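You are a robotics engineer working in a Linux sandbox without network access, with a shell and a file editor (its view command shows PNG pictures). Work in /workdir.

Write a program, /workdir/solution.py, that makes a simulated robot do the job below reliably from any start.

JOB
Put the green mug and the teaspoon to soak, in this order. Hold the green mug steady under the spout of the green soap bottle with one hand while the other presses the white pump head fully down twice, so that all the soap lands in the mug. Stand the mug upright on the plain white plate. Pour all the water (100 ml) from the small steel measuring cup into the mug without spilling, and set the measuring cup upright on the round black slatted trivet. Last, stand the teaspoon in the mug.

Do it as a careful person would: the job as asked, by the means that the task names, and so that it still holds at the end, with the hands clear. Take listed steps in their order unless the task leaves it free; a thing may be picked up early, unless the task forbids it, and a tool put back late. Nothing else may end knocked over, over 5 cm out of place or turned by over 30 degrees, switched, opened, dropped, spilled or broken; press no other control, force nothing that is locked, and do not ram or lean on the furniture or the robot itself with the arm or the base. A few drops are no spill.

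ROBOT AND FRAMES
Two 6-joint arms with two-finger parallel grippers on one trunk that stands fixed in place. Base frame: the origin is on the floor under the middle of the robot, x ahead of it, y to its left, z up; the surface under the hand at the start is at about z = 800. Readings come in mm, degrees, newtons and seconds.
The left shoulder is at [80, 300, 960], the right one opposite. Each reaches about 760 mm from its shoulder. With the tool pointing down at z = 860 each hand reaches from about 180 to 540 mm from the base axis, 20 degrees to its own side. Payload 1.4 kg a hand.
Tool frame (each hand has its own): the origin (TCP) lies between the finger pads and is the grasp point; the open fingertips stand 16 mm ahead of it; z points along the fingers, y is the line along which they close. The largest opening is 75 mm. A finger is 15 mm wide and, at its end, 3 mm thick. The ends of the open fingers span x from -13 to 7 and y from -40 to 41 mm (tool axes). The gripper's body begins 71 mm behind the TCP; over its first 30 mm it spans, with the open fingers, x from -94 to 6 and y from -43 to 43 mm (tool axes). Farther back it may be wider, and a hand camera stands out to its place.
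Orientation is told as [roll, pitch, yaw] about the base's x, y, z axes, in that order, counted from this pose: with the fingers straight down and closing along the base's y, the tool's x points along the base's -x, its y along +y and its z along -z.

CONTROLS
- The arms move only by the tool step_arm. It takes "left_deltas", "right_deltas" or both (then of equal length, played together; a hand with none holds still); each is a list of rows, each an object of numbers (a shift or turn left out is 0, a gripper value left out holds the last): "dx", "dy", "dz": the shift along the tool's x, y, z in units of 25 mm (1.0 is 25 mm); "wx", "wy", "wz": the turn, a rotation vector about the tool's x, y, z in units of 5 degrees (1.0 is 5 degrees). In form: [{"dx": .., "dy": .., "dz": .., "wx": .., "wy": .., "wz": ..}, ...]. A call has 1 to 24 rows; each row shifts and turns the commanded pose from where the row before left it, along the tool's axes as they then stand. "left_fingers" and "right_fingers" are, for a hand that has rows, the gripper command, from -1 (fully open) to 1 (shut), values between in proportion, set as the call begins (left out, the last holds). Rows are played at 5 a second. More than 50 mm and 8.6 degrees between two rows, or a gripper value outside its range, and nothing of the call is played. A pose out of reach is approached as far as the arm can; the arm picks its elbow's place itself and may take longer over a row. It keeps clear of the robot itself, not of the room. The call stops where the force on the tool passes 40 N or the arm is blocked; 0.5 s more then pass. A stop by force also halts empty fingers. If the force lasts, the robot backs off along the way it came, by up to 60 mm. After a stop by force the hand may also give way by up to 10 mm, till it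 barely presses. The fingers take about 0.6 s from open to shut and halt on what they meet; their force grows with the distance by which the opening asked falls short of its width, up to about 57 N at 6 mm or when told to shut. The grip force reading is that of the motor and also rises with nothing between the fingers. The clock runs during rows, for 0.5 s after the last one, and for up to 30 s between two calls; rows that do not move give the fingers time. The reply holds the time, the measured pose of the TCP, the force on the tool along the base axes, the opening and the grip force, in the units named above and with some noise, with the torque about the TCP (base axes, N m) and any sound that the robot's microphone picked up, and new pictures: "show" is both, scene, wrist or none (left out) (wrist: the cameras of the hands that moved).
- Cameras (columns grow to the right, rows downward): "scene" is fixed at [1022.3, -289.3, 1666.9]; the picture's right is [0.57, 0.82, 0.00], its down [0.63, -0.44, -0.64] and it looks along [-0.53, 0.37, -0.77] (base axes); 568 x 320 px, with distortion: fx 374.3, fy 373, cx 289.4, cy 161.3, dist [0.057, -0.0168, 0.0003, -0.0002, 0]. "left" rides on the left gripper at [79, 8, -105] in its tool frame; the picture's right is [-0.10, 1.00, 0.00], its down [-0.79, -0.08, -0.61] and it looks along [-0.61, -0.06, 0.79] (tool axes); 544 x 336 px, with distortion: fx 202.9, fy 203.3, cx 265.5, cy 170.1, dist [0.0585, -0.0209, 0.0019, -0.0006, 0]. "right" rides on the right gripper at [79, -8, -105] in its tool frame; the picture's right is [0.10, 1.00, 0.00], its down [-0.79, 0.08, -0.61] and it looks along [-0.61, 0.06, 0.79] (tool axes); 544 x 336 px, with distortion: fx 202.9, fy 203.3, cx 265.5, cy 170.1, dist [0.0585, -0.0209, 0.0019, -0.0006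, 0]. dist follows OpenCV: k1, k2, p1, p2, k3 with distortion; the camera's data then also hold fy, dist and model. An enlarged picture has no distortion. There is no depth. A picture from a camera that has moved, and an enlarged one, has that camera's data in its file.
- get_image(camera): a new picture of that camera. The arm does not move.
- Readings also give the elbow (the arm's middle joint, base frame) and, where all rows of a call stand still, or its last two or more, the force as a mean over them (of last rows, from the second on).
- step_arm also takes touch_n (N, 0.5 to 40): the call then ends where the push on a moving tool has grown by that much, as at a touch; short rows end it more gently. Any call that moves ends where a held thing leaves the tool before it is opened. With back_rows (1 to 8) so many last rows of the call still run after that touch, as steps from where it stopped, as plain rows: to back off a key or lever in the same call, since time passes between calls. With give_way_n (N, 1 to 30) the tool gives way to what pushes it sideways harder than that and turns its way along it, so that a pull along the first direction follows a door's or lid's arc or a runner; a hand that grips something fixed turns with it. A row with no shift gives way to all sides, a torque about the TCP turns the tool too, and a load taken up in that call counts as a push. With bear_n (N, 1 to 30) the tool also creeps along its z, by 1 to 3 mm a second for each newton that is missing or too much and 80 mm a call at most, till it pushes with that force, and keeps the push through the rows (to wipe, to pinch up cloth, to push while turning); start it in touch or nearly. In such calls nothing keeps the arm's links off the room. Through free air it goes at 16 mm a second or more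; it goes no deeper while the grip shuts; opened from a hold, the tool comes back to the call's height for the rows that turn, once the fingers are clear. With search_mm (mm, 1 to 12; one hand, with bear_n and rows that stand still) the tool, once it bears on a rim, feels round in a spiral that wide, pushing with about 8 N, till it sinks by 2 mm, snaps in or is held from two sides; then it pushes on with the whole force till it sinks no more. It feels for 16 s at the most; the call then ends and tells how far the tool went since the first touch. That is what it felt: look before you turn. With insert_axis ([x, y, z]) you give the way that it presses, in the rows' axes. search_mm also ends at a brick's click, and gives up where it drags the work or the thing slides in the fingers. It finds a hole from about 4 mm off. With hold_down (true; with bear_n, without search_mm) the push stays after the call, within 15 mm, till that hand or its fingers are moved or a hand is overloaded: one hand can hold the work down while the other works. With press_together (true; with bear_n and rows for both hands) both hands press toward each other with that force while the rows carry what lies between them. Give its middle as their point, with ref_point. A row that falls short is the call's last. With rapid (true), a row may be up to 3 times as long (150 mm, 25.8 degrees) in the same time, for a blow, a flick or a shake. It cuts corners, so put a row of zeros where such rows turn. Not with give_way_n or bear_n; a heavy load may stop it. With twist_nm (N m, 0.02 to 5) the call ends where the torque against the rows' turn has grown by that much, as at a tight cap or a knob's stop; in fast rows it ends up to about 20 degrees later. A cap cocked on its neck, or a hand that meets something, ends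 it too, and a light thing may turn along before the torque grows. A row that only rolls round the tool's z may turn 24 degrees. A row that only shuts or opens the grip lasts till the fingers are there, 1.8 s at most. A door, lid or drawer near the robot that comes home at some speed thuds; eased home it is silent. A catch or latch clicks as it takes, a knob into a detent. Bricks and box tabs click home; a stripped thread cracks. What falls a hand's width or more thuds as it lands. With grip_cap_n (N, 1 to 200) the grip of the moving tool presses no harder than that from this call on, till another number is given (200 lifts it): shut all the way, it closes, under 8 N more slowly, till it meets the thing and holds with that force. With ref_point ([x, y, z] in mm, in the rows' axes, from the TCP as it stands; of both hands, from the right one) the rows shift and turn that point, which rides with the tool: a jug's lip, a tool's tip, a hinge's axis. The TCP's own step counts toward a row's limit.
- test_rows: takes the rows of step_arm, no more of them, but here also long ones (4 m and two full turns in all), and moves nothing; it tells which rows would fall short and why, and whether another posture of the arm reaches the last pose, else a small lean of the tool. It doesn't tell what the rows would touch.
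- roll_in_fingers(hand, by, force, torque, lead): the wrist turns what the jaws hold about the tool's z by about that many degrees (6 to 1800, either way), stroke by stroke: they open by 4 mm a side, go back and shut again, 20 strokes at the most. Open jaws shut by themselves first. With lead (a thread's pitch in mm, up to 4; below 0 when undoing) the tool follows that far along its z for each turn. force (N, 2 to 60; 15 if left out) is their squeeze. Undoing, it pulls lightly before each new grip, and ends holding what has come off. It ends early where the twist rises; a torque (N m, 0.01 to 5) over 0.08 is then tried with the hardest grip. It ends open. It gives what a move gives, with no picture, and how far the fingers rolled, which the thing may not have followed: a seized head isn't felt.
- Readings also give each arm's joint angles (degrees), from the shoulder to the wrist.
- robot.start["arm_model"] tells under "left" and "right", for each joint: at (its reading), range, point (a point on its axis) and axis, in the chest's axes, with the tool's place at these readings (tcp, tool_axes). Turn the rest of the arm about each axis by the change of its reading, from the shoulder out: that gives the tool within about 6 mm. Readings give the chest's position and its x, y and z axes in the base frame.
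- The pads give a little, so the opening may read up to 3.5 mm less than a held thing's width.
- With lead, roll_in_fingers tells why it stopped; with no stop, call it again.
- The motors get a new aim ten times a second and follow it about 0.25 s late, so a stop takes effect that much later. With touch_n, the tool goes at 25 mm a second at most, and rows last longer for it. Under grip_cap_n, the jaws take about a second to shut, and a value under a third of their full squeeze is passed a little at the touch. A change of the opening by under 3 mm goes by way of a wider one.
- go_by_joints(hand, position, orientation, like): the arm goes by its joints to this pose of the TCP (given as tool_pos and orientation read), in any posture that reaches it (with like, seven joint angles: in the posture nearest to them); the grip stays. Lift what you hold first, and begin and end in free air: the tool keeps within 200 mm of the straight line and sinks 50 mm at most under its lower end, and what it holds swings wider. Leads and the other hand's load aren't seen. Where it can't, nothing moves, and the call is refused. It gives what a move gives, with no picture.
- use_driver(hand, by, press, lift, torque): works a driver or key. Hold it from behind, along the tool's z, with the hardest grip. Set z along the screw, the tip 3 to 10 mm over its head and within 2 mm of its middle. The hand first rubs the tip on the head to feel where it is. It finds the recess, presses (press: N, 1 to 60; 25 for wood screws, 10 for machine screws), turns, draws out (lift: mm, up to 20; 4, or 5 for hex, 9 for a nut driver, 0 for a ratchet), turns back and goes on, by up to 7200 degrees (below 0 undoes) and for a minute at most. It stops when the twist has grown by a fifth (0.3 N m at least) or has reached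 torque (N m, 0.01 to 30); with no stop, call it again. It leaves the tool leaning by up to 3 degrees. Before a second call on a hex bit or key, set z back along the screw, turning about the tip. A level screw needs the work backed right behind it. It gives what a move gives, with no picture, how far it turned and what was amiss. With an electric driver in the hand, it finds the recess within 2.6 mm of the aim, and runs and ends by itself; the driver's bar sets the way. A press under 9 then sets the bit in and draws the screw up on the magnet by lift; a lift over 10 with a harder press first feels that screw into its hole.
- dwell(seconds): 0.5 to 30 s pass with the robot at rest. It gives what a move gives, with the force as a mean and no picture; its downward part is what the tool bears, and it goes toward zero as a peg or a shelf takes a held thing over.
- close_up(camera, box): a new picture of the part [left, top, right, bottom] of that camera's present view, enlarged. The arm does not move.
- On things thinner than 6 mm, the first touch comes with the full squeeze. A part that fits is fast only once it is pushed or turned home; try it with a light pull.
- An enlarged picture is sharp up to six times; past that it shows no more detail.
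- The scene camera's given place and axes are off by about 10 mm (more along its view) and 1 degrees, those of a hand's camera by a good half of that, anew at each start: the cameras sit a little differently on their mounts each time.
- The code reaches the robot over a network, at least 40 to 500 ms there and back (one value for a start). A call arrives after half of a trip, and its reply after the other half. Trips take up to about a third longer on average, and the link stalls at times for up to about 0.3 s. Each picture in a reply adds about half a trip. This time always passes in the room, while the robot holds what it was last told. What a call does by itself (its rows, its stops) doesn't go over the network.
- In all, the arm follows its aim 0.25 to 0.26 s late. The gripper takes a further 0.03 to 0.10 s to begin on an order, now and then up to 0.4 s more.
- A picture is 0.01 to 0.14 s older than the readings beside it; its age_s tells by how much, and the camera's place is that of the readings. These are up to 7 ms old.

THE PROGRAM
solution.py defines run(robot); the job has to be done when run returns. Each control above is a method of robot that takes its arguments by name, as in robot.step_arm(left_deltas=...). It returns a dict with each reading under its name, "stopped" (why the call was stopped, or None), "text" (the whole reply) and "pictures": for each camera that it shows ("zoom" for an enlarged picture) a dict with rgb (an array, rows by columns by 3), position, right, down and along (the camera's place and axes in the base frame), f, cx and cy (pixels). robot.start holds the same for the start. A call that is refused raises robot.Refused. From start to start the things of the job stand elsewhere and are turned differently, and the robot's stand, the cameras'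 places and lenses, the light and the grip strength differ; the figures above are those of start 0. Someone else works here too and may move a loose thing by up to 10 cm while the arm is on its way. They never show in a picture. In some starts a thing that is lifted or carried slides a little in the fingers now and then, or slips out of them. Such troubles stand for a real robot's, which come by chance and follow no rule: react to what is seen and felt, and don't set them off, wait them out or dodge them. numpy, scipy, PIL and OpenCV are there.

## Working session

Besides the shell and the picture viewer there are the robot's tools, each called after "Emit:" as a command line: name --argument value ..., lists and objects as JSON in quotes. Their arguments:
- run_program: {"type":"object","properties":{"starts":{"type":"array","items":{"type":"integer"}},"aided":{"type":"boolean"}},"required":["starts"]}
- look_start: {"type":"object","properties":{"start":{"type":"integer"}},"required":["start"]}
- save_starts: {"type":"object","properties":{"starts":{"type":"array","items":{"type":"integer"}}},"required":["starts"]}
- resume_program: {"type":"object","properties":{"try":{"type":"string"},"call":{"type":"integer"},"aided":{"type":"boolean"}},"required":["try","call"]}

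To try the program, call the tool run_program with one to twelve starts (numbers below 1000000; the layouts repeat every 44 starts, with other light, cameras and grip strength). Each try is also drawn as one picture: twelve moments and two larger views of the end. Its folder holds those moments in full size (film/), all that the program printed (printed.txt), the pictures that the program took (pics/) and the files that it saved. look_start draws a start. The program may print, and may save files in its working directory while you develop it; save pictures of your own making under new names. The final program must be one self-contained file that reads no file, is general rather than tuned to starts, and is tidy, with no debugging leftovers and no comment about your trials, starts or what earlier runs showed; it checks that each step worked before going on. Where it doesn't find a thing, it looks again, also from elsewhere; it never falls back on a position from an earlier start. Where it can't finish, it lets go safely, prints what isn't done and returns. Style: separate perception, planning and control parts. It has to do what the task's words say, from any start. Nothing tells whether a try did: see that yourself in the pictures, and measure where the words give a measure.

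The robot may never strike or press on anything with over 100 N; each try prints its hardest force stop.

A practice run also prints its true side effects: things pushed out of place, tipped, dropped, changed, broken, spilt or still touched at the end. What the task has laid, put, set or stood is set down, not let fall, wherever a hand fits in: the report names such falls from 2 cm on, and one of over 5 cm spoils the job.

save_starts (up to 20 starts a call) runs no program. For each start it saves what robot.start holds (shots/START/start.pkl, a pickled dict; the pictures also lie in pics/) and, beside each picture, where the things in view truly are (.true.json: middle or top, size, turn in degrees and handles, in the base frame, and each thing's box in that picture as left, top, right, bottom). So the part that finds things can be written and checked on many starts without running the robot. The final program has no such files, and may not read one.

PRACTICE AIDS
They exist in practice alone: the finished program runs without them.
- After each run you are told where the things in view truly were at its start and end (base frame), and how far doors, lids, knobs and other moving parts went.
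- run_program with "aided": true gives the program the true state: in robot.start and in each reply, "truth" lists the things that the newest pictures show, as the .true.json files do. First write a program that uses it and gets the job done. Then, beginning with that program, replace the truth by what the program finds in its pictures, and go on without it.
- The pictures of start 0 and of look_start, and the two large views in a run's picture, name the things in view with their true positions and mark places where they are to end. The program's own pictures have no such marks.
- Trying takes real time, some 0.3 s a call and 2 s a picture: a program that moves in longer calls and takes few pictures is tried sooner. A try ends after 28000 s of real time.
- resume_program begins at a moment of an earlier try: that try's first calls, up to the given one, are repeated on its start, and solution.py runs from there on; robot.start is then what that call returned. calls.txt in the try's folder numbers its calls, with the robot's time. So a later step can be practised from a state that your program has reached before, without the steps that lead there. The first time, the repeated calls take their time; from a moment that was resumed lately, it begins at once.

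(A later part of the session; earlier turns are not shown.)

```bash
cd /workdir && cat src/b_perception.py
```

```text
from a_models import *  # dev-only

# ======================================================================================
# PERCEPTION: outlines of the things, matched to pictures and fused in one belief
# ======================================================================================

# A mark is a point of a thing with what a picture should show there. Its columns: point (3),
# tangent (3), radius of the tube whose outline it lies on (signed), cue, weight.
EDGE, GREEN, NOT_GREEN, DARK, PLAIN, BUSY = range(6)


def marks(points, count, radius=0.0, cue=EDGE, weight=1.0):
    """Marks along a line; with a radius, along both outlines of a tube round it."""
    cuts = spaced(points, 2 * count + 1)
    tangents = np.diff(cuts[::2], axis=0)
    rows = np.c_[cuts[1::2], tangents / length(tangents)[:, None]]
    return np.vstack([np.c_[rows, np.tile([offset, cue, weight], (count, 1))] for offset in {radius, -radius}])


def upright(bottom, top):
    return [(0, 0, bottom), (0, 0, top)]


def both_sides(points, count, **options):
    return [marks(np.asarray(points) * [1, sign, 1], count, **options) for sign in (1, -1)]


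CUP_HANDLE_SIDE = np.array([(43, 7.3, 50.4), (85, 8.3, 50.4), (114, 9.8, 50.2), (122, 7.6, 50.3), (125.5, 2, 50.3)])
SPOON_BOWL_SIDE = np.array([(-23, 0, 9), (-21, 5.4, 9), (-14, 11, 8.5), (-4, 14, 8.4), (5, 14.6, 8.3), (13, 13, 8.4), (21.5, 6, 8.7)])

# For each thing: the marks that look alike from every side, and those that tell how it is turned.
MARKS = {
    "mug": ([marks(arc(37.4, 94.6), 28), marks(arc(37, 1.7), 20, weight=0.7), marks(upright(8, 90), 7, 38.4),
             *[marks(arc(35.5, z), 12, cue=GREEN) for z in (20, 47, 75)], marks(arc(18, 95), 6, cue=NOT_GREEN, weight=2)],
            [marks(MUG_HANDLE, 10, 5.7), marks(MUG_HANDLE[1:-1], 8, cue=GREEN, weight=1.5)]),
    "cup": ([marks(arc(38.8, 52), 32), marks(upright(8, 48), 3, 36.8, weight=0.4), marks(arc(36.4, 0.5), 16, weight=0.3),
             marks(arc(20, 52), 6, cue=NOT_GREEN), marks(upright(15, 35), 3, 55, PLAIN, 0.4)],
            both_sides(CUP_HANDLE_SIDE, 10)),
    "spoon": ([marks(arc(6, 8), 5, cue=BUSY), marks(arc(42, 0), 8, cue=PLAIN, weight=0.5)],
              [*both_sides(SPOON_BOWL_SIDE, 10), marks(SPOON_HANDLE[:4], 6, 1.7), marks(SPOON_HANDLE[3:], 6, 2.9),
               marks(SPOON_HANDLE[1:], 5, 17, PLAIN, 0.5), marks([(130, -9, 3), (130, 9, 3)], 2, cue=PLAIN)]),
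    "bottle": ([marks(upright(8, 96), 8, 39.3), marks(arc(38.4, 1), 20, weight=0.7), marks(arc(39.2, 100.5), 16, weight=0.3),
                marks(upright(120, 131), 2, 15.5), marks(arc(15, 175.5), 10, weight=0.5),
                *[marks(arc(r, z), 8, cue=GREEN) for r, z in ((36.5, 17), (36.5, 90), (24, 109), (10, 124))],
                marks(arc(7, 176), 4, cue=NOT_GREEN)],
               [marks([(17, 0, 167.8), (72, 0, 167.8)], 7, 3.0, weight=0.8), marks([(20, 0, 168), (70, 0, 168)], 4, cue=NOT_GREEN),
                *[marks(arc(40, z, -50, 50), 5, weight=0.7) for z in (29.5, 80)],
                *both_sides([(24.6, 31.5, 33), (24.6, 31.5, 75)], 3, weight=0.7),
                *[marks(arc(39, z, -42, 42), 5, cue=NOT_GREEN) for z in (40, 68)], marks(arc(36.5, 54, 70, 290), 12, cue=GREEN)]),
    "plate": ([marks(arc(99.4, 19.2), 48), marks(arc(68, 19), 12, cue=PLAIN), marks(arc(30, 19), 5, cue=PLAIN)], []),
    "trivet": ([marks(arc(90.3, 16), 48), marks(arc(85, 18), 24, cue=DARK), marks(arc(25, 17), 8, cue=NOT_GREEN)], []),
    "roll": ([marks(arc(55.6, 230), 24), marks(arc(20, 229.5), 12), marks(upright(10, 225), 10, 55.5), marks(arc(55.7, 0), 16),
              marks(upright(40, 150), 5, 25, PLAIN)], []),
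    "jug": ([marks(arc(60, 145), 28), marks(upright(10, 70), 4, 52), marks(upright(70, 135), 4, 56.5),
             marks(arc(50, 1), 20), marks(arc(30, 100), 6, cue=NOT_GREEN)], []),
}
# A hand's camera sees the held cup from the side, where its foot and wall tell more than its rim.
HELD_MARKS = {"cup": [marks(arc(36.4, 0.5, -80, 80), 12), marks(upright(4, 44), 4, 36.8, weight=0.7), marks([(39, -6, 43), (39, 6, 43)], 3)]}
CORES = {"mug": (35.0, 4.0, 92.0), "cup": (35.0, 4.0, 49.0), "bottle": (36.0, 4.0, 97.0)}


@dataclass
class Outline:
    marks: np.ndarray
    core: tuple = None

    @classmethod
    def of(cls, name, body=True, turned=True, on_table=True, held=False):
        rows = np.vstack(MARKS[name][0] * body + MARKS[name][1] * turned + HELD_MARKS.get(name, []) * held).astype(np.float32)
        return cls(rows if on_table else rows[rows[:, 7] != PLAIN], CORES.get(name))

    @classmethod
    def of_fingers(cls, opening):
        outer = np.array([(6, 3.1, 12), (6, 5, 0), (6, 8.4, -15), (6, 14.9, -30), (6, 21.2, -45), (6, 24.2, -54)])
        inner = np.array([(-7, 0.2, 14), (-20, 0.7, 2), (-35, 1.8, -14), (-48, 2.6, -29)])
        apart = [0, opening / 2.0, 0]
        return cls(np.vstack(both_sides(outer + apart, 12) + both_sides(inner + apart, 9)).astype(np.float32))

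    def behind_core(self, points, rays):
        """Which points the thing's own body hides."""
        if self.core is None:
            return np.zeros(points.shape[:-1], bool)
        radius, bottom, top = self.core
        x, y, z = np.moveaxis(points, -1, 0)
        dx, dy, dz = np.moveaxis(rays, -1, 0)
        a, b = dx * dx + dy * dy + 1e-6, x * dx + y * dy
        root = np.sqrt(np.maximum(b * b - a * (x * x + y * y - radius ** 2), 0.0))
        dz = np.where(dz == 0, 1e-6, dz)
        low, high = (bottom - z) / dz, (top - z) / dz
        enter = np.maximum(np.maximum((-b - root) / a, np.minimum(low, high)), 0.0)
        return enter < np.minimum((-b + root) / a, np.maximum(low, high))


def camera_pose(picture):
    pose = shift(picture["position"])
    axes = np.stack([picture[axis] for axis in ("right", "down", "along")], -1)
    pose[:3, :3] = Rotation.from_matrix(axes).as_matrix()
    return pose


def pinhole(picture, f, centre, size):
    """The picture as a plain pinhole camera would have taken it, and where it has content."""
    lens = np.array([[picture["f"], 0, picture["cx"]], [0, picture.get("fy", picture["f"]), picture["cy"]], [0, 0, 1]])
    plain = np.array([[f, 0, centre[0]], [0, f, centre[1]], [0, 0, 1]])
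    u, v = cv2.initUndistortRectifyMap(lens, np.asarray(picture.get("dist", np.zeros(5))), None, plain, size, cv2.CV_32FC1)
    height, width = picture["rgb"].shape[:2]
    inset = np.minimum(np.minimum(u, width - 1 - u), np.minimum(v, height - 1 - v))
    return cv2.remap(picture["rgb"], u, v, cv2.INTER_LINEAR, borderMode=cv2.BORDER_REPLICATE), np.maximum(inset, 0.0)


def ramp(values, low, high):
    return np.clip((values - low) / (high - low), 0.0, 1.0)


class View:
    """Pictures from one place, joined and turned into maps of the cues."""

    def __init__(self, camera, pictures):
        self.camera, self.f = camera, float(pictures[0]["f"])
        corners = np.array([(np.array([(0, 0), p["rgb"].shape[1::-1]]) - (p["cx"], p["cy"])) * self.f / p["f"] for p in pictures])
        self.centre = -corners[:, 0].min(0)
        self.size = tuple(int(n) for n in corners[:, 1].max(0) + self.centre)
        total, share = np.zeros(self.size[::-1] + (3,), np.float32), np.zeros(self.size[::-1], np.float32)
        for picture in pictures:
            rgb, inset = pinhole(picture, self.f, self.centre, self.size)
            total += rgb * (inset + 1e-4)[..., None]
            share += inset + 1e-4
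        self.rgb = (total / share[..., None]).astype(np.uint8)
        self.blank = share < 2.5
        self.cover = np.where(self.blank, 0, np.inf).astype(np.float32)
        self._find_cues()

    def _find_cues(self):
        smooth = cv2.GaussianBlur(self.rgb.astype(np.float32), (0, 0), 0.9)
        gx, gy = (cv2.Sobel(smooth, cv2.CV_32F, *order, scale=0.125) for order in ((1, 0), (0, 1)))
        power, doubled = cv2.cartToPolar((gx * gx - gy * gy).mean(-1), 2.0 * (gx * gy).mean(-1))
        slope = np.sqrt(power)
        grain = float(np.clip(np.percentile(slope[::3, ::3], 35), 0.35, 1.2))
        dx, dy = (np.int16(50.0 * part) for part in cv2.polarToCart(slope, doubled / 2.0))
        ridge = cv2.Canny(dx, dy, 90.0 * grain, 140.0 * grain, L2gradient=True) > 0
        strength = (ridge * slope / (slope + 4.0 * grain)).astype(np.float32)
        self._edges, self._blurred = cv2.merge(cv2.polarToCart(strength, doubled)), (None, None)

        sample = smooth[::3, ::3].reshape(-1, 3) + 6.0
        cast = np.median(sample[sample.sum(1) >= np.percentile(sample.sum(1), 80)], axis=0)
        red, green, blue = cv2.split((smooth + 6.0) * (cast.mean() / cast))
        bright, dim = np.maximum(np.maximum(red, green), blue), np.minimum(np.minimum(red, green), blue)
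        white = np.percentile(bright[::3, ::3], 92)
        greenness = ramp(1.0 - np.maximum(red, blue) / green, 0.08, 0.22)
        calm = 1.0 - ramp(cv2.blur(slope, (3, 3)), 2.0 + 2.0 * grain, 5.0 + 3.0 * grain)
        plain = calm * ramp(bright / white, 0.33, 0.48) * ramp(dim / bright, 0.7, 0.78)
        cues = [np.ones_like(red), greenness, 1.0 - greenness, 1.0 - ramp(bright / white, 0.6, 0.8), plain, 1.0 - calm]
        self.cues = np.stack([np.uint8(255.0 * cue) for cue in cues], -1)

    def edges(self, blur):
        """Thin edges as vectors of twice their normal's angle, spread over some pixels."""
        blur = 1.5 ** round(np.log(blur) / np.log(1.5))
        if self._blurred[0] != blur:
            self._blurred = blur, cv2.GaussianBlur(self._edges, (0, 0), blur) * np.float32(2.5 * blur)
        return self._blurred[1]

    def pixels(self, points):
        """Pixels of points that are given in the camera's frame."""
        return points[..., :2] * (self.f / np.maximum(points[..., 2:], 10.0)) + self.centre.astype(points.dtype)

    def cells(self, pixels):
        u, v = (np.clip(pixels[..., i] + 0.5, 0, self.size[i] - 1).astype(np.int32) for i in (0, 1))
        return v, u

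    def hide(self, parts):
        """Note the convex parts (in the camera's frame) that may stand before a thing."""
        self.cover.fill(np.inf)
        rim = direction(np.arange(0.0, 360.0, 45.0))
        for part in sorted(parts, key=lambda part: -part[:, 2].mean()):
            part = part[part[:, 2] > 15.0]
            if len(part):
                points = (part[:, None, :3] + (part[:, None, 3:] + 2.0) * rim).reshape(-1, 3)
                hull = cv2.convexHull(np.int32(np.clip(self.pixels(points), -5000, 5000)))
                cv2.fillConvexPoly(self.cover, hull, float(part[:, 2].mean()))
        self.cover[self.blank] = 0.0

    def project(self, outline, poses):
        """Pixels, normals and depths of the marks, and how well each faces the camera: an edge that points at it counts little."""
        poses = poses.astype(np.float32) if len(poses) > 10 else poses
        points, tangents, radii = outline.marks[:, :3], outline.marks[:, 3:6], outline.marks[:, 6:7]
        rays = inverse(poses)[:, None, :3, 3] - points
        across = np.cross(tangents, rays)
        distance = np.sqrt((across * across).sum(-1, keepdims=True)) + 1e-6
        across /= distance
        sine = np.clip(radii / distance, -0.9, 0.9)
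        normals = np.sqrt(1.0 - sine * sine) * across + sine * np.cross(across, tangents)
        points = points + radii * normals
        rotations = np.swapaxes(poses[:, :3, :3], 1, 2)
        inside = points @ rotations + poses[:, None, :3, 3]
        normals = (normals @ rotations)[..., :2]
        normals /= np.sqrt((normals * normals).sum(-1, keepdims=True)) + 1e-9
        broadside = np.maximum(ramp(distance[..., 0] / np.sqrt((rays * rays).sum(-1)), 0.0, 0.5), outline.marks[:, 7] != EDGE)
        return self.pixels(inside), normals, inside[..., 2], broadside * ~outline.behind_core(points, rays)

    def strength(self, cells, normals, blur):
        """How strong an edge with these normals lies at these cells; negative for one that crosses."""
        field, (x, y) = self.edges(blur)[cells], np.moveaxis(normals, -1, 0)
        return np.clip(field[..., 0] * (x * x - y * y) + field[..., 1] * 2.0 * x * y, -0.5, 0.8)

    def judge(self, outline, poses, blur):
        """For each pose: how well what is seen of the thing fits (about 0 to 1), and how much is seen."""
        cue, weights = outline.marks[:, 7].astype(int), outline.marks[:, 8]
        fits, shares = [], []
        for chunk in np.array_split(poses, 1 + len(poses) * len(cue) // 100000):
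            pixels, normals, depths, facing = self.project(outline, chunk)
            cells = self.cells(pixels)
            seen = weights * facing * ((self.cover[cells] > np.maximum(depths, 0.0)) & (depths > 20.0))
            edge, colour = seen * (cue == EDGE), seen * (cue != EDGE)
            fit = (edge * self.strength(cells, normals, blur)).sum(1) / (0.8 * edge.sum(1) + 1.0)
            fits.append(fit - (colour * (1.0 - self.cues[cells + (cue,)] / np.float32(255))).sum(1) / (colour.sum(1) + 1.0))
            shares.append(seen.sum(1) / np.maximum((weights * facing).sum(1), 0.6 * weights.sum()))
        return np.concatenate(fits), np.concatenate(shares)


def evidence(fit, share):
    return share * (fit - 0.15)


@dataclass
class Match:
    """A thing's pose in one view, as a twist from the expected one."""
    step: np.ndarray
    information: np.ndarray
    fit: float
    share: float
    surprise: float


def normal_motion(view, outline, pose, step):
    """The marks at a pose, and how far each moves across its edge for each part of a twist."""
    pixels, normals, depths, facing = view.project(outline, pose @ twist(step + np.vstack([np.zeros(6), 0.01 * np.eye(6)])))
    seen = (facing[0] > 0.0) & (view.cover[view.cells(pixels[0])] > np.maximum(depths[0], 0.0)) & (depths[0] > 20.0)
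    seen &= outline.marks[:, 7] == EDGE
    jacobian = ((pixels[1:] - pixels[0]) * normals[0]).sum(-1).T / 0.01
    return pixels[0][seen], normals[0][seen], depths[0][seen], (outline.marks[:, 8] * facing[0])[seen], jacobian[seen]


def refine(view, outline, pose, prior, step):
    """Pull the outline onto the nearest edges."""
    offsets, information = np.arange(-8.0, 8.5, 0.5), np.zeros((6, 6))
    for width in (3.0, 2.5, 2.0, 1.6, 1.4, 1.4):
        pixels, normals, depths, weights, jacobian = normal_motion(view, outline, pose, step)
        cells = view.cells(pixels[:, None] + offsets[:, None] * normals[:, None])
        pull = np.maximum(view.strength(cells, normals[:, None], 0.7), 0.0) ** 2 * np.exp(-0.5 * (offsets / width) ** 2)
        total = pull.sum(1) + 1e-9
        variance = (0.7 ** 2 + (0.7 * view.f / depths) ** 2) * max(1.0, len(pixels) / 16.0)
        weighted = jacobian.T * (weights * total / (total + 0.3) / variance)
        information = weighted @ jacobian
        step = step + np.linalg.solve(information + prior, weighted @ (pull @ offsets / total) - prior @ step)
    fit, share = view.judge(outline, (pose @ twist(step))[None], 1.5)
    return Match(step, information, float(fit[0]), float(share[0]), float(step @ prior @ step))
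< truncated lines 257-448 >
... colour / top
        alike = plain & (ratio.min(-1) > 0.68) & (ratio.min(-1) > 0.9 * ratio.max(-1))
        count, labels = cv2.connectedComponents(np.uint8(self._grow(alike, -6.0)), connectivity=4)
        bright = np.bincount(labels[ratio.min(-1) > 0.88], minlength=count)[1:]
        bare = self._grow(np.isin(labels, 1 + np.flatnonzero(bright > 0.1 * bright.max())), 6.0)
        hull = cv2.fillConvexPoly(np.zeros(bare.shape, np.uint8), cv2.convexHull(cv2.findNonZero(np.uint8(bare))), 1) > 0
        shaded = np.zeros(hull.shape, bool)
        shaded[self._cells(shading)] = True
        strange = self._grow(hull, -15.0) & ~alike & ~self._grow(known, 20.0) & ~self._grow(shaded, 45.0)
        labels = cv2.connectedComponents(np.uint8(self._grow(self._grow(strange, -6.0), 6.0)))[1]
        strange = (labels > 0) & (np.bincount(labels.ravel())[labels] * self.STEP ** 2 > self.SPECK_AREA) | view.blank[cells]
        self.inside = self._grow(hull, 15.0) & self.IN_REACH
        self._clutter = self._distance(strange & (np.cumsum(bare, axis=0) * self.STEP > 60.0))
        self._room = self._distance(~hull | strange)

    def _distance(self, mask):
        return np.minimum(cv2.distanceTransform(np.uint8(~mask), cv2.DIST_L2, 5), 200.0) * self.STEP

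    def _grow(self, mask, by):
        return self._distance(mask) <= by if by > 0 else self._distance(~mask) > -by

    def _cells(self, points):
        index = np.int32((points[..., :2] - self.CORNER) / self.STEP + 0.5)
        return tuple(np.clip(index[..., i], 0, self.inside.shape[i] - 1) for i in (0, 1))

    def spots(self, near=None, within=np.inf):
        return self.GRID[self.inside & (True if near is None else length(self.GRID - near[:2]) < within)]

    def room(self, points):
        """How far these points lie from the table's edge and from unknown things."""
        return self._room[self._cells(points)]

    def clutter_distance(self, points):
        return np.hypot(self._clutter[self._cells(points)], np.maximum(points[..., 2] - TABLE_Z - self.CLUTTER_HEIGHT, 0.0))


class Sight:
    """Takes pictures, finds the things in them and keeps the belief up to date."""

    ORDER = ("bottle", "trivet", "plate", "mug", "roll", "jug", "cup", "spoon")
    FIT = {"mug": 0.45, "cup": 0.42, "spoon": 0.38, "bottle": 0.42, "plate": 0.25, "trivet": 0.55, "roll": 0.33, "jug": 0.33}
    FIRST_FIT = {"mug": 0.5, "cup": 0.55, "spoon": 0.6, "bottle": 0.45, "plate": 0.45, "trivet": 0.7, "roll": 0.55, "jug": 0.62}
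    SLID_FIT = {"mug": 0.52, "cup": 0.55, "spoon": 0.62}
    WORK_RADIUS, PICKING_REACH, TOO_NEAR = 530.0, 740.0, 115.0
    DETAIL = {"mug": 0.45, "cup": 0.45, "spoon": 0.62, "bottle": 0.42}
    YAWS = np.arange(0.0, 360.0, 4.0)
    GRAZING = np.tan(np.radians(24.0))

    def __init__(self, robot, belief):
        self.robot, self.belief = robot, belief
        self.table, self.rng = Table(), np.random.default_rng(0)
        self.turn_votes, self.decoys = {}, {name: [] for name in SOLIDS}

    def rest(self, seconds):
        self.belief.read(self.robot.dwell(seconds=seconds))

    def hand_view(self, side):
        self.rest(0.5)
        return View(side, [self.robot.get_image(camera=side)["pictures"][side]])

    def _zoom(self, centre, part):
        """An enlarged part of the scene camera's picture."""
        size = np.array(self.robot.start["pictures"]["scene"]["rgb"].shape[1::-1])
        corner = np.clip(np.asarray(centre) - part / 2.0, 0.0, 1.0 - part)
        box = [int(round(n)) for n in np.r_[corner * size, (corner + part) * size]]
        return self.robot.close_up(camera="scene", box=box)["pictures"]["zoom"]

    def overview(self):
        return View("scene", [self._zoom((u, v), 0.4) for u in (0.2, 0.5, 0.8) for v in (0.2, 0.5, 0.8)])

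    def scene_view(self, point, reach):
        """The scene camera's view of what lies within some reach of a point."""
        picture, inside = self.robot.start["pictures"]["scene"], carry(inverse(self.belief.camera("scene")), point)
        size, scale = np.array(picture["rgb"].shape[1::-1]), picture["f"] / inside[2]
        centre = (inside[:2] * scale + (picture["cx"], picture["cy"])) / size
        return View("scene", [self._zoom(centre, float(np.clip(2.0 * reach * scale / size[1], 0.2, 0.5)))])

    def _match(self, view, outline, function):
        pose, jacobian = self.belief.linearise(function)
        spread = jacobian @ self.belief.spread @ jacobian.T + 1e-6 * np.eye(6)
        return match(view, outline, pose, spread, self.rng), jacobian

    def _hide(self, view, without=()):
        eye = inverse(self.belief.camera(view.camera))
        view.hide([move_beads(eye, part) for part in self.belief.parts(without)])
        return eye

    def _hide_others(self, view, name):
        return self._hide(view, (name, "plate", "trivet"))

    def _outline(self, name):
        held = name in self.belief.holder
        return Outline.of(name, turned=name not in self.turn_votes, on_table=not held and on_table(self.belief.pose(name)), held=held)

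    def _match_thing(self, view, name):
        self._hide_others(view, name)
        return self._match(view, self._outline(name), lambda x: inverse(self.belief.camera(view.camera, x)) @ self.belief.pose(name, x))

    def see_fingers(self, view):
        """Learn how a hand's camera sits on its mount from the fingers in its picture."""
        belief, side = self.belief, view.camera
        view.hide([])
        found, jacobian = self._match(view, Outline.of_fingers(belief.opening[side]),
                                      lambda x: inverse(belief.camera(side, x)) @ belief.tool(side, x))
        if found.fit > 0.6:
            belief.absorb(jacobian, found)
        return found.fit > 0.6

    def see(self, view, name, shifted=None, fits=FIT):
        """Look for a thing where it is believed to be: True, False, or None if the view can't tell.

        With shifted, it may lie off by about that much.
        """
        if shifted is not None:
            spread = self.belief.spread.copy()
            self.belief.shake(name, shifted)
            verdict = self.see(view, name, fits=fits)
            self.belief.spread = self.belief.spread if verdict else spread
            return verdict
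        belief = self.belief
        expected = self._hide_others(view, name) @ belief.pose(name)
        detail = view.f / max(expected[2, 3], 1.0) / self.DETAIL.get(name, 0.35)
        if view.judge(self._outline(name), expected[None], 1.5)[1][0] < 0.25 or detail < 0.7:
            return None
        found, jacobian = self._match_thing(view, name)
        self.last = found  # dev-only
        if found.share < (0.3 if name in belief.holder else 0.4):
            return None
        if found.fit < fits[name] or found.surprise > 25.0:
            gone = found.fit < 0.6 * self.FIT[name] or found.surprise > 25.0
            return False if gone and detail > 1.0 and found.share > 0.6 and expected[2, 3] > self.TOO_NEAR else None
        belief.absorb(jacobian, found)
        if name in self.turn_votes:
            self._vote_on_turn(view, name)
        return True

    def _vote_on_turn(self, view, name):
        """Add up over views where a thing's handle or spout points, till one way stands out."""
        belief = self.belief
        poses = inverse(belief.camera(view.camera)) @ belief.pose(name) @ turn("z", self.YAWS)
        blur = np.clip(1.5 * view.f / poses[0, 2, 3], 1.5, 3.0)
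        votes = self.turn_votes[name] = self.turn_votes[name] + evidence(*view.judge(Outline.of(name, body=False), poses, blur))
        best = self.YAWS[votes.argmax()]
        if votes.max() > max(votes[np.abs(wrap(self.YAWS - best)) > 25.0].max(), 0.0) + 0.3:
            del self.turn_votes[name]
            belief.define(name, lambda x: belief.local(name, x) @ turn("z", best), [0, 0, 0, 0, 0, 4.0])
            self.see(view, name)

    def track(self, view, name, steady=False):
        """Like see, but follow a thing that has slid in the fingers or been moved on the table, unless it is steady."""
        belief = self.belief
        if steady:
            return self.see(view, name) or None
        if name in belief.holder:
            return (self.see(view, name, [1.5, 0.5, 1.5, 1.0, 2.0, 1.0])
                    or self.see(view, name, [7.0, 1.5, 7.0, 3.0, 10.0, 3.0], self.SLID_FIT))
        place, turns = belief.pose(name)[:3, 3], bool(MARKS[name][1])
        verdict = self.see(view, name, [0.6, 0.6, 0.0, 0.0, 0.0, 0.6 * turns])
        if verdict or self._grazing(view, place):
            return verdict or None
        if self.see(view, name, [6.0, 6.0, 1.0, 0.5, 0.5, 6.0 * turns], self.FIRST_FIT | self.SLID_FIT):
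            return True
        spots = self.table.spots(place, 135.0)
        return None if verdict is None else self.find(view, name, spots[~self._grazing(view, spots)])

    def _grazing(self, view, places):
        """Whether a view meets the table at too flat an angle at these places."""
        eye = self.belief.camera(view.camera)[:3, 3]
        return eye[2] - TABLE_Z < self.GRAZING * length(places[..., :2] - eye[:2])

    def track_all(self, view, names=ORDER, steady=()):
        return {name: self.track(view, name, name in steady) for name in self.ORDER if name in names and name in self.belief.anchor}

    def choose_hold(self, views, name, poses, doubt):
        """Take the one among these poses in the tool's frame that a held thing shows."""
        belief, merits = self.belief, []
        for pose in poses:
            belief.hold(name, belief.holder[name], pose, doubt)
            found = [self._match_thing(view, name)[0] for view in views]
            merits.append(sum(evidence(one.fit, one.share) - 0.006 * one.surprise for one in found))
        self.results = merits  # dev-only
        belief.hold(name, belief.holder[name], poses[int(np.argmax(merits))], doubt)
        for view in views:
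            self.see(view, name)

    def spoon_stands(self, view):
        """Whether the spoon's handle shows over the rim of the mug."""
        mug = self._hide(view, ("mug", "plate")) @ self.belief.pose("mug")
        outline = Outline(marks([(0, 0, -22), (0, 0, 38)], 14, 2.6).astype(np.float32), None)
        around, skew, lean = (grid.ravel() for grid in np.mgrid[:360:3.0, -30:31:15.0, 14:39:6.0])
        poses = mug @ turn("z", around) @ shift([MUG_RADIUS - 6.0, 0.0, MUG_HEIGHT]) @ turn("z", skew) @ turn("y", lean)
        spread = np.diag(np.square([1.5, 1.5, 0.1, 3.0, 3.0, 0.1]))
        best = poses[peaks(poses[:, :3, 3], evidence(*view.judge(outline, poses, 1.5)), 5.0, 6)]
        found = max((match(view, outline, pose, spread, self.rng) for pose in best), key=lambda one: evidence(one.fit, one.share))
        self.last, self.best = found, best  # dev-only
        return found.fit > 0.55 and found.share > 0.7

    def _ground(self, points):
        """How high over the table a thing would rest at these places."""
        heights = np.zeros(points.shape[:-1])
        for name in PROFILES.keys() & self.belief.anchor.keys():
            heights = np.maximum(heights, np.interp(length((points - self.belief.pose(name)[:3, 3])[..., :2]), *PROFILES[name], right=0.0))
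        return heights

    def _resting(self, name, spots, yaws):
        poses = standing(spots[..., 0], spots[..., 1], yaws).reshape(-1, 4, 4)
        if name in CARRIED:
            near, far = (self._ground(carry(poses, [along, 0.0, 0.0])) for along in (0.0, 110.0 * (name == "spoon")))
            poses = poses @ shift(np.outer(near, UP)) @ turn("y", np.degrees(np.arctan2(near - far, 110.0)))
        return poses

    def _candidates(self, view, name, spots):
        """The best poses among these spots: first by the round body alone, then in every turn."""
        eye = self._hide_others(view, name)
        poses = eye @ self._resting(name, spots, 0.0)
        blur = np.clip(3.0 * view.f / np.median(length(poses[:, :3, 3])), 1.5, 5.0)
        fit, share = view.judge(Outline.of(name, turned=False), poses, blur)
        merit = np.where(share > 0.3, np.sqrt(share) * (fit + 0.5), -9.0)
        spots = spots[peaks(spots, merit, *((6.0, 250) if name == "spoon" else (15.0, 20)))]
        poses = self._resting(name, spots[:, None], self.YAWS if MARKS[name][1] else np.zeros(1))
        merit = evidence(*view.judge(Outline.of(name), eye @ poses, blur))
        poses = poses[peaks(carry(poses, [60.0, 0, 0]), merit, 15.0, 6)]
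        spread = np.diag(np.square([4.0, 4.0, 4.0, 1.0, 1.0, 3.0]))
        return [(pose, match(view, Outline.of(name), eye @ pose, spread, self.rng)) for pose in poses]

    def find(self, view, name, spots):
        """Search these spots for a thing; if it is there, the belief has it from now on."""
        belief = self.belief
        for other in set(belief.anchor) - set(belief.holder) - {name}:
            stacked = {name, other} & set(CARRIED) and {name, other} & set(PROFILES)
            if SOLIDS[other].drums and not stacked:
                room = SOLIDS[other].drums[0][0] + (SOLIDS[name].drums[0][0] if SOLIDS[name].drums else 15.0)
                spots = spots[length(spots - belief.pose(other)[:2, 3]) > room - 12.0]
        if not len(spots):
            return False
        pose, found = max(self._candidates(view, name, spots), key=lambda pair: evidence(pair[1].fit, pair[1].share))
        self.last = self.first = found  # dev-only
        if found.fit < self.FIRST_FIT[name] or found.share < 0.4:
            return False
        rocking = 1.0 + 8.0 * (name == "spoon" and not on_table(pose))
        belief.place(name, pose @ twist(found.step * [1, 1, 0, 0, 0, 1]),
                     [25.0, 25.0, 0.3 * rocking, 0.3 * rocking, 0.3 * rocking, 8.0 if name == "spoon" else 0.1])
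        if name in CORES:
            self.turn_votes[name] = np.zeros(len(self.YAWS))
        self.see(view, name)
        return True

    def likely_spots(self, name):
        """The things of the job stand round the bottle; where a look-alike was found, the thing is not."""
        if name == "roll":
            return self.table.GRID[self.table.IN_REACH]
        known = "bottle" in self.belief.anchor
        spots = self.table.spots(self.belief.pose("bottle")[:3, 3], self.WORK_RADIUS) if known else self.table.spots()
        for decoy in self.decoys[name]:
            spots = spots[length(spots - decoy[:2]) > 45.0]
        return spots[shoulder_distance(spots) < self.PICKING_REACH] if name in CARRIED else spots

    def find_missing(self, view, names):
        """Search a view for those of the things that are not known yet."""
        for name in self.ORDER:
            if name in names and name not in self.belief.anchor:
                self.find(view, name, self.likely_spots(name))

    def map_table(self, view):
        things = [move_beads(self.belief.pose(name), SOLIDS[name].filled()) for name in CARRIED if name in self.belief.anchor]
        self.table.survey(view, self._hide(view), np.vstack(things + [np.zeros((0, 4))]))
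```

```bash
cd /workdir && sed -n 255,452p src/b_perception.py
```

```text
    fit, share = view.judge(outline, (pose @ twist(step))[None], 1.5)
    return Match(step, information, float(fit[0]), float(share[0]), float(step @ prior @ step))


def match(view, outline, pose, spread, rng):
    """The best fit among the poses that a covariance round the expected one allows."""
    root, prior = np.linalg.cholesky(spread), np.linalg.inv(spread)
    jacobian = normal_motion(view, outline, pose, np.zeros(6))[-1]
    doubt = np.sqrt(((jacobian @ root) ** 2).sum(1).mean()) if len(jacobian) else 0.0
    best, scale = np.zeros((1, 6)), 1.3
    while doubt * scale > 1.2:
        count = int(np.clip(60.0 * doubt * scale, 150, 1500))
        tries = np.vstack([best, best[np.arange(count) % len(best)] + scale * rng.standard_normal((count, 6))])
        merit = evidence(*view.judge(outline, pose @ twist(tries @ root.T), np.clip(doubt * scale / 3.5, 1.5, 6.0)))
        best, scale = tries[np.argsort(0.006 * (tries ** 2).sum(1) - merit)[:20]], 0.5 * scale
    found = [refine(view, outline, pose, prior, step) for step in np.vstack([np.zeros(6), best[:3] @ root.T])[:1 + 3 * (len(best) > 1)]]
    return max(found, key=lambda m: evidence(m.fit, m.share) - 0.006 * m.surprise)


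class Belief:
    """A Kalman filter over the errors of cameras and arms and over the poses of the things.

    Each block of the state has six numbers. A thing's block is a twist from its anchor, which lies
    in the base frame or, while the thing is held, in the tool frame of its holder.
    """

    ARM_DOUBT = {"offset": [0.7, 0.7, 0.7, 3.5, 1.5, 1.5], "base": [15, 8, 10, 0.2, 0.2, 0.2],
                 "mount": [4.5, 4.5, 4.5, 0.5, 0.5, 0.5], "slack": [0.12, 0.15, 0.15, 0.25, 0.25, 0.25]}
    MATCH_FLOOR = np.diag(np.square([0.6, 0.6, 0.6, 0.6, 0.6, 1.0]))

    def __init__(self, start):
        doubts = {"scene": [10, 10, 16, 1, 1, 1], **{name: np.ones(6) for name in SOLIDS},
                  **{(side, part): doubt for side in SIDES for part, doubt in self.ARM_DOUBT.items()}}
        self.block = {key: slice(6 * i, 6 * i + 6) for i, key in enumerate(doubts)}
        self.state = np.zeros(6 * len(doubts))
        self.spread = np.diag(np.square(np.concatenate(list(doubts.values()))))
        self.anchor, self.holder, self.last_stood = {}, {}, {}
        self.scene = camera_pose(start["pictures"]["scene"])
        self.joints = {side: read_joints(start, side) for side in SIDES}
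        self.opening = {side: start[side + "_gripper_width"] for side in SIDES}
        self.mount = {}
        for side in SIDES:
            read = forward(self.joints[side], side)
            self.mount[side] = inverse(read) @ camera_pose(start["pictures"][side])
            self.tell(lambda x: self.tool(side, x)[..., :3, 3] - read[:3, 3], [6.0, 6.0, 6.0])

    def _part(self, key, x):
        return (self.state if x is None else x)[..., self.block[key]]

    def model_joints(self, side, x=None):
        """The angles at which the links truly stand."""
        return self.joints[side] + self._part((side, "offset"), x) + self._part((side, "slack"), x)

    def base(self, side, x=None):
        return shift(arm_root(side)) @ twist(self._part((side, "base"), x)) @ shift(-arm_root(side))

    def tool(self, side, x=None):
        return self.base(side, x) @ forward(self.model_joints(side, x), side)

    def camera(self, camera, x=None):
        if camera == "scene":
            return self.scene @ twist(self._part("scene", x))
        return self.tool(camera, x) @ self.mount[camera] @ twist(self._part((camera, "mount"), x))

    def local(self, name, x=None):
        """A thing's pose in its holder's tool frame, or in the base frame if it has no holder."""
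        return self.anchor[name] @ twist(self._part(name, x))

    def pose(self, name, x=None):
        return self.tool(self.holder[name], x) @ self.local(name, x) if name in self.holder else self.local(name, x)

    def obstacles(self):
        """The poses of the things; one that is lost may still be where it last stood."""
        return self.last_stood | {name: self.pose(name) for name in self.anchor}

    def parts(self, without=()):
        """The convex parts of the arms and of the things."""
        arms = [move_beads(self.base(side), part) for side in SIDES
                for part in arm_parts(self.model_joints(side), side, self.opening[side])]
        return arms + [move_beads(self.pose(name), part) for name in self.anchor if name not in without
                       for part in SOLIDS[name].parts()]

    def _neighbours(self):
        return self.state + np.vstack([np.zeros_like(self.state), 0.01 * np.eye(len(self.state))])

    def linearise(self, function):
        """A pose that depends on the state, and how it twists as the state changes."""
        poses = function(self._neighbours())
        return poses[0], untwist(inverse(poses[0]) @ poses[1:]).T / 0.01

    def _update(self, jacobian, information, pull):
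        cross = self.spread @ jacobian.T
        gain = cross @ np.linalg.inv(np.eye(len(pull)) + information @ jacobian @ cross)
        self.state = self.state + gain @ pull
        spread = self.spread - gain @ information @ cross.T
        self.spread = (spread + spread.T) / 2.0

    def tell(self, function, doubt):
        """Take in that a function of the state is zero, within these standard deviations."""
        values, information = function(self._neighbours()), np.diag(1.0 / np.square(doubt))
        self._update((values[1:] - values[0]).T / 0.01, information, -information @ values[0])

    def absorb(self, jacobian, found):
        """Take in a match of the pose that has this jacobian."""
        pull = (np.linalg.inv(jacobian @ self.spread @ jacobian.T) + found.information) @ found.step
        damping = np.linalg.inv(np.eye(6) + found.information @ self.MATCH_FLOOR)
        self._update(jacobian, damping @ found.information, damping @ pull)

    def loosen(self, key, doubt):
        self.spread[self.block[key], self.block[key]] += np.diag(np.square(doubt))

    def shake(self, name, doubt):
        """A thing may have shifted: on the table, or (in the tool's axes) between the fingers."""
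        change, local = np.eye(6), self.local(name)
        if name in self.holder:
            change = untwist(inverse(local) @ twist(0.01 * change) @ local).T / 0.01
        self.spread[self.block[name], self.block[name]] += change @ np.diag(np.square(doubt)) @ change.T

    def define(self, name, function, doubt, holder=None):
        """Give a thing a new pose, as a function of the state, with some more doubt."""
        self.anchor[name], jacobian = self.linearise(function)
        change = np.eye(len(self.state))
        change[self.block[name]] = jacobian
        self.spread = change @ self.spread @ change.T
        self.state[self.block[name]] = 0.0
        self.loosen(name, doubt)
        self.holder.pop(name, None)
        self.last_stood.pop(name, None)
        if holder:
            self.holder[name] = holder

    def place(self, name, pose, doubt, holder=None):
        self.define(name, lambda x: np.tile(pose, (len(x), 1, 1)), doubt, holder)

    def hold(self, name, side, pose, doubt):
        """A hand holds a thing; its pose and the doubt are in the tool's frame."""
        self.place(name, pose, np.full(6, 0.3), side)
        self.shake(name, doubt)

    def forget(self, name):
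        if name not in self.holder:
            self.last_stood[name] = self.pose(name)
        self.anchor.pop(name, None)
        self.holder.pop(name, None)

    def read(self, reply):
        for side in SIDES:
            self.arm_moved(side, read_joints(reply, side), reply[side + "_gripper_width"])

    def arm_moved(self, side, joints, opening):
        """The play in an arm's joints changes as it moves."""
        block, moved = self.block[side, "slack"], np.abs(joints - self.joints[side]).max()
        keep = np.exp(-moved / 40.0) * (1.0 - 0.1 * min(moved, 1.0))
        self.state[block] *= keep
        self.spread[block] *= keep
        self.spread[:, block] *= keep
        self.loosen((side, "slack"), np.sqrt(1.0 - keep ** 2) * np.array(self.ARM_DOUBT["slack"]))
        self.joints[side], self.opening[side] = joints, opening


def shoulder_distance(spots):
    return np.min([length(spots - arm_root(side)[:2]) for side in SIDES], axis=0)


def peaks(spots, merit, apart, count):
    """The best spots that lie some way from each other."""
    order, chosen = np.argsort(-merit), []
    while len(order) and len(chosen) < count:
        chosen.append(order[0])
        order = order[length(spots[order] - spots[order[0]]) > apart]
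    return chosen


class Table:
    """A map of the table within reach: where it is, where it is bare, and where something unknown lies."""

    STEP, CLUTTER_HEIGHT, SPECK_AREA = 5.0, 150.0, 750.0
    CORNER = np.array([100.0, -950.0])
    GRID = CORNER + STEP * np.moveaxis(np.mgrid[:170, :380], 0, -1)
    IN_REACH = shoulder_distance(GRID) < 880.0

    def __init__(self):
        self.inside = self.IN_REACH
        self._room = np.zeros(self.inside.shape, np.float32)
        self._clutter = np.full(self.inside.shape, 999.0, np.float32)

    def survey(self, view, eye, shading):
        """Map it from a view in which the known things and the arms have been hidden; shadows lie under some beads."""
        cells = view.cells(view.pixels(carry(eye, np.dstack([self.GRID, np.full(self.inside.shape, TABLE_Z)]))))
        known, colour = np.isfinite(view.cover[cells]), view.rgb[cells].astype(float) + 1.0
        plain = (view.cues[cells][..., PLAIN] > 128) & ~known
        light = colour.mean(-1)
        top = np.median(colour[plain & (light >= np.percentile(light[plain], 75))], axis=0)
        ratio = colour / top
        alike = plain & (ratio.min(-1) > 0.68) & (ratio.min(-1) > 0.9 * ratio.max(-1))
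        count, labels = cv2.connectedComponents(np.uint8(self._grow(alike, -6.0)), connectivity=4)
        bright = np.bincount(labels[ratio.min(-1) > 0.88], minlength=count)[1:]
        bare = self._grow(np.isin(labels, 1 + np.flatnonzero(bright > 0.1 * bright.max())), 6.0)
```

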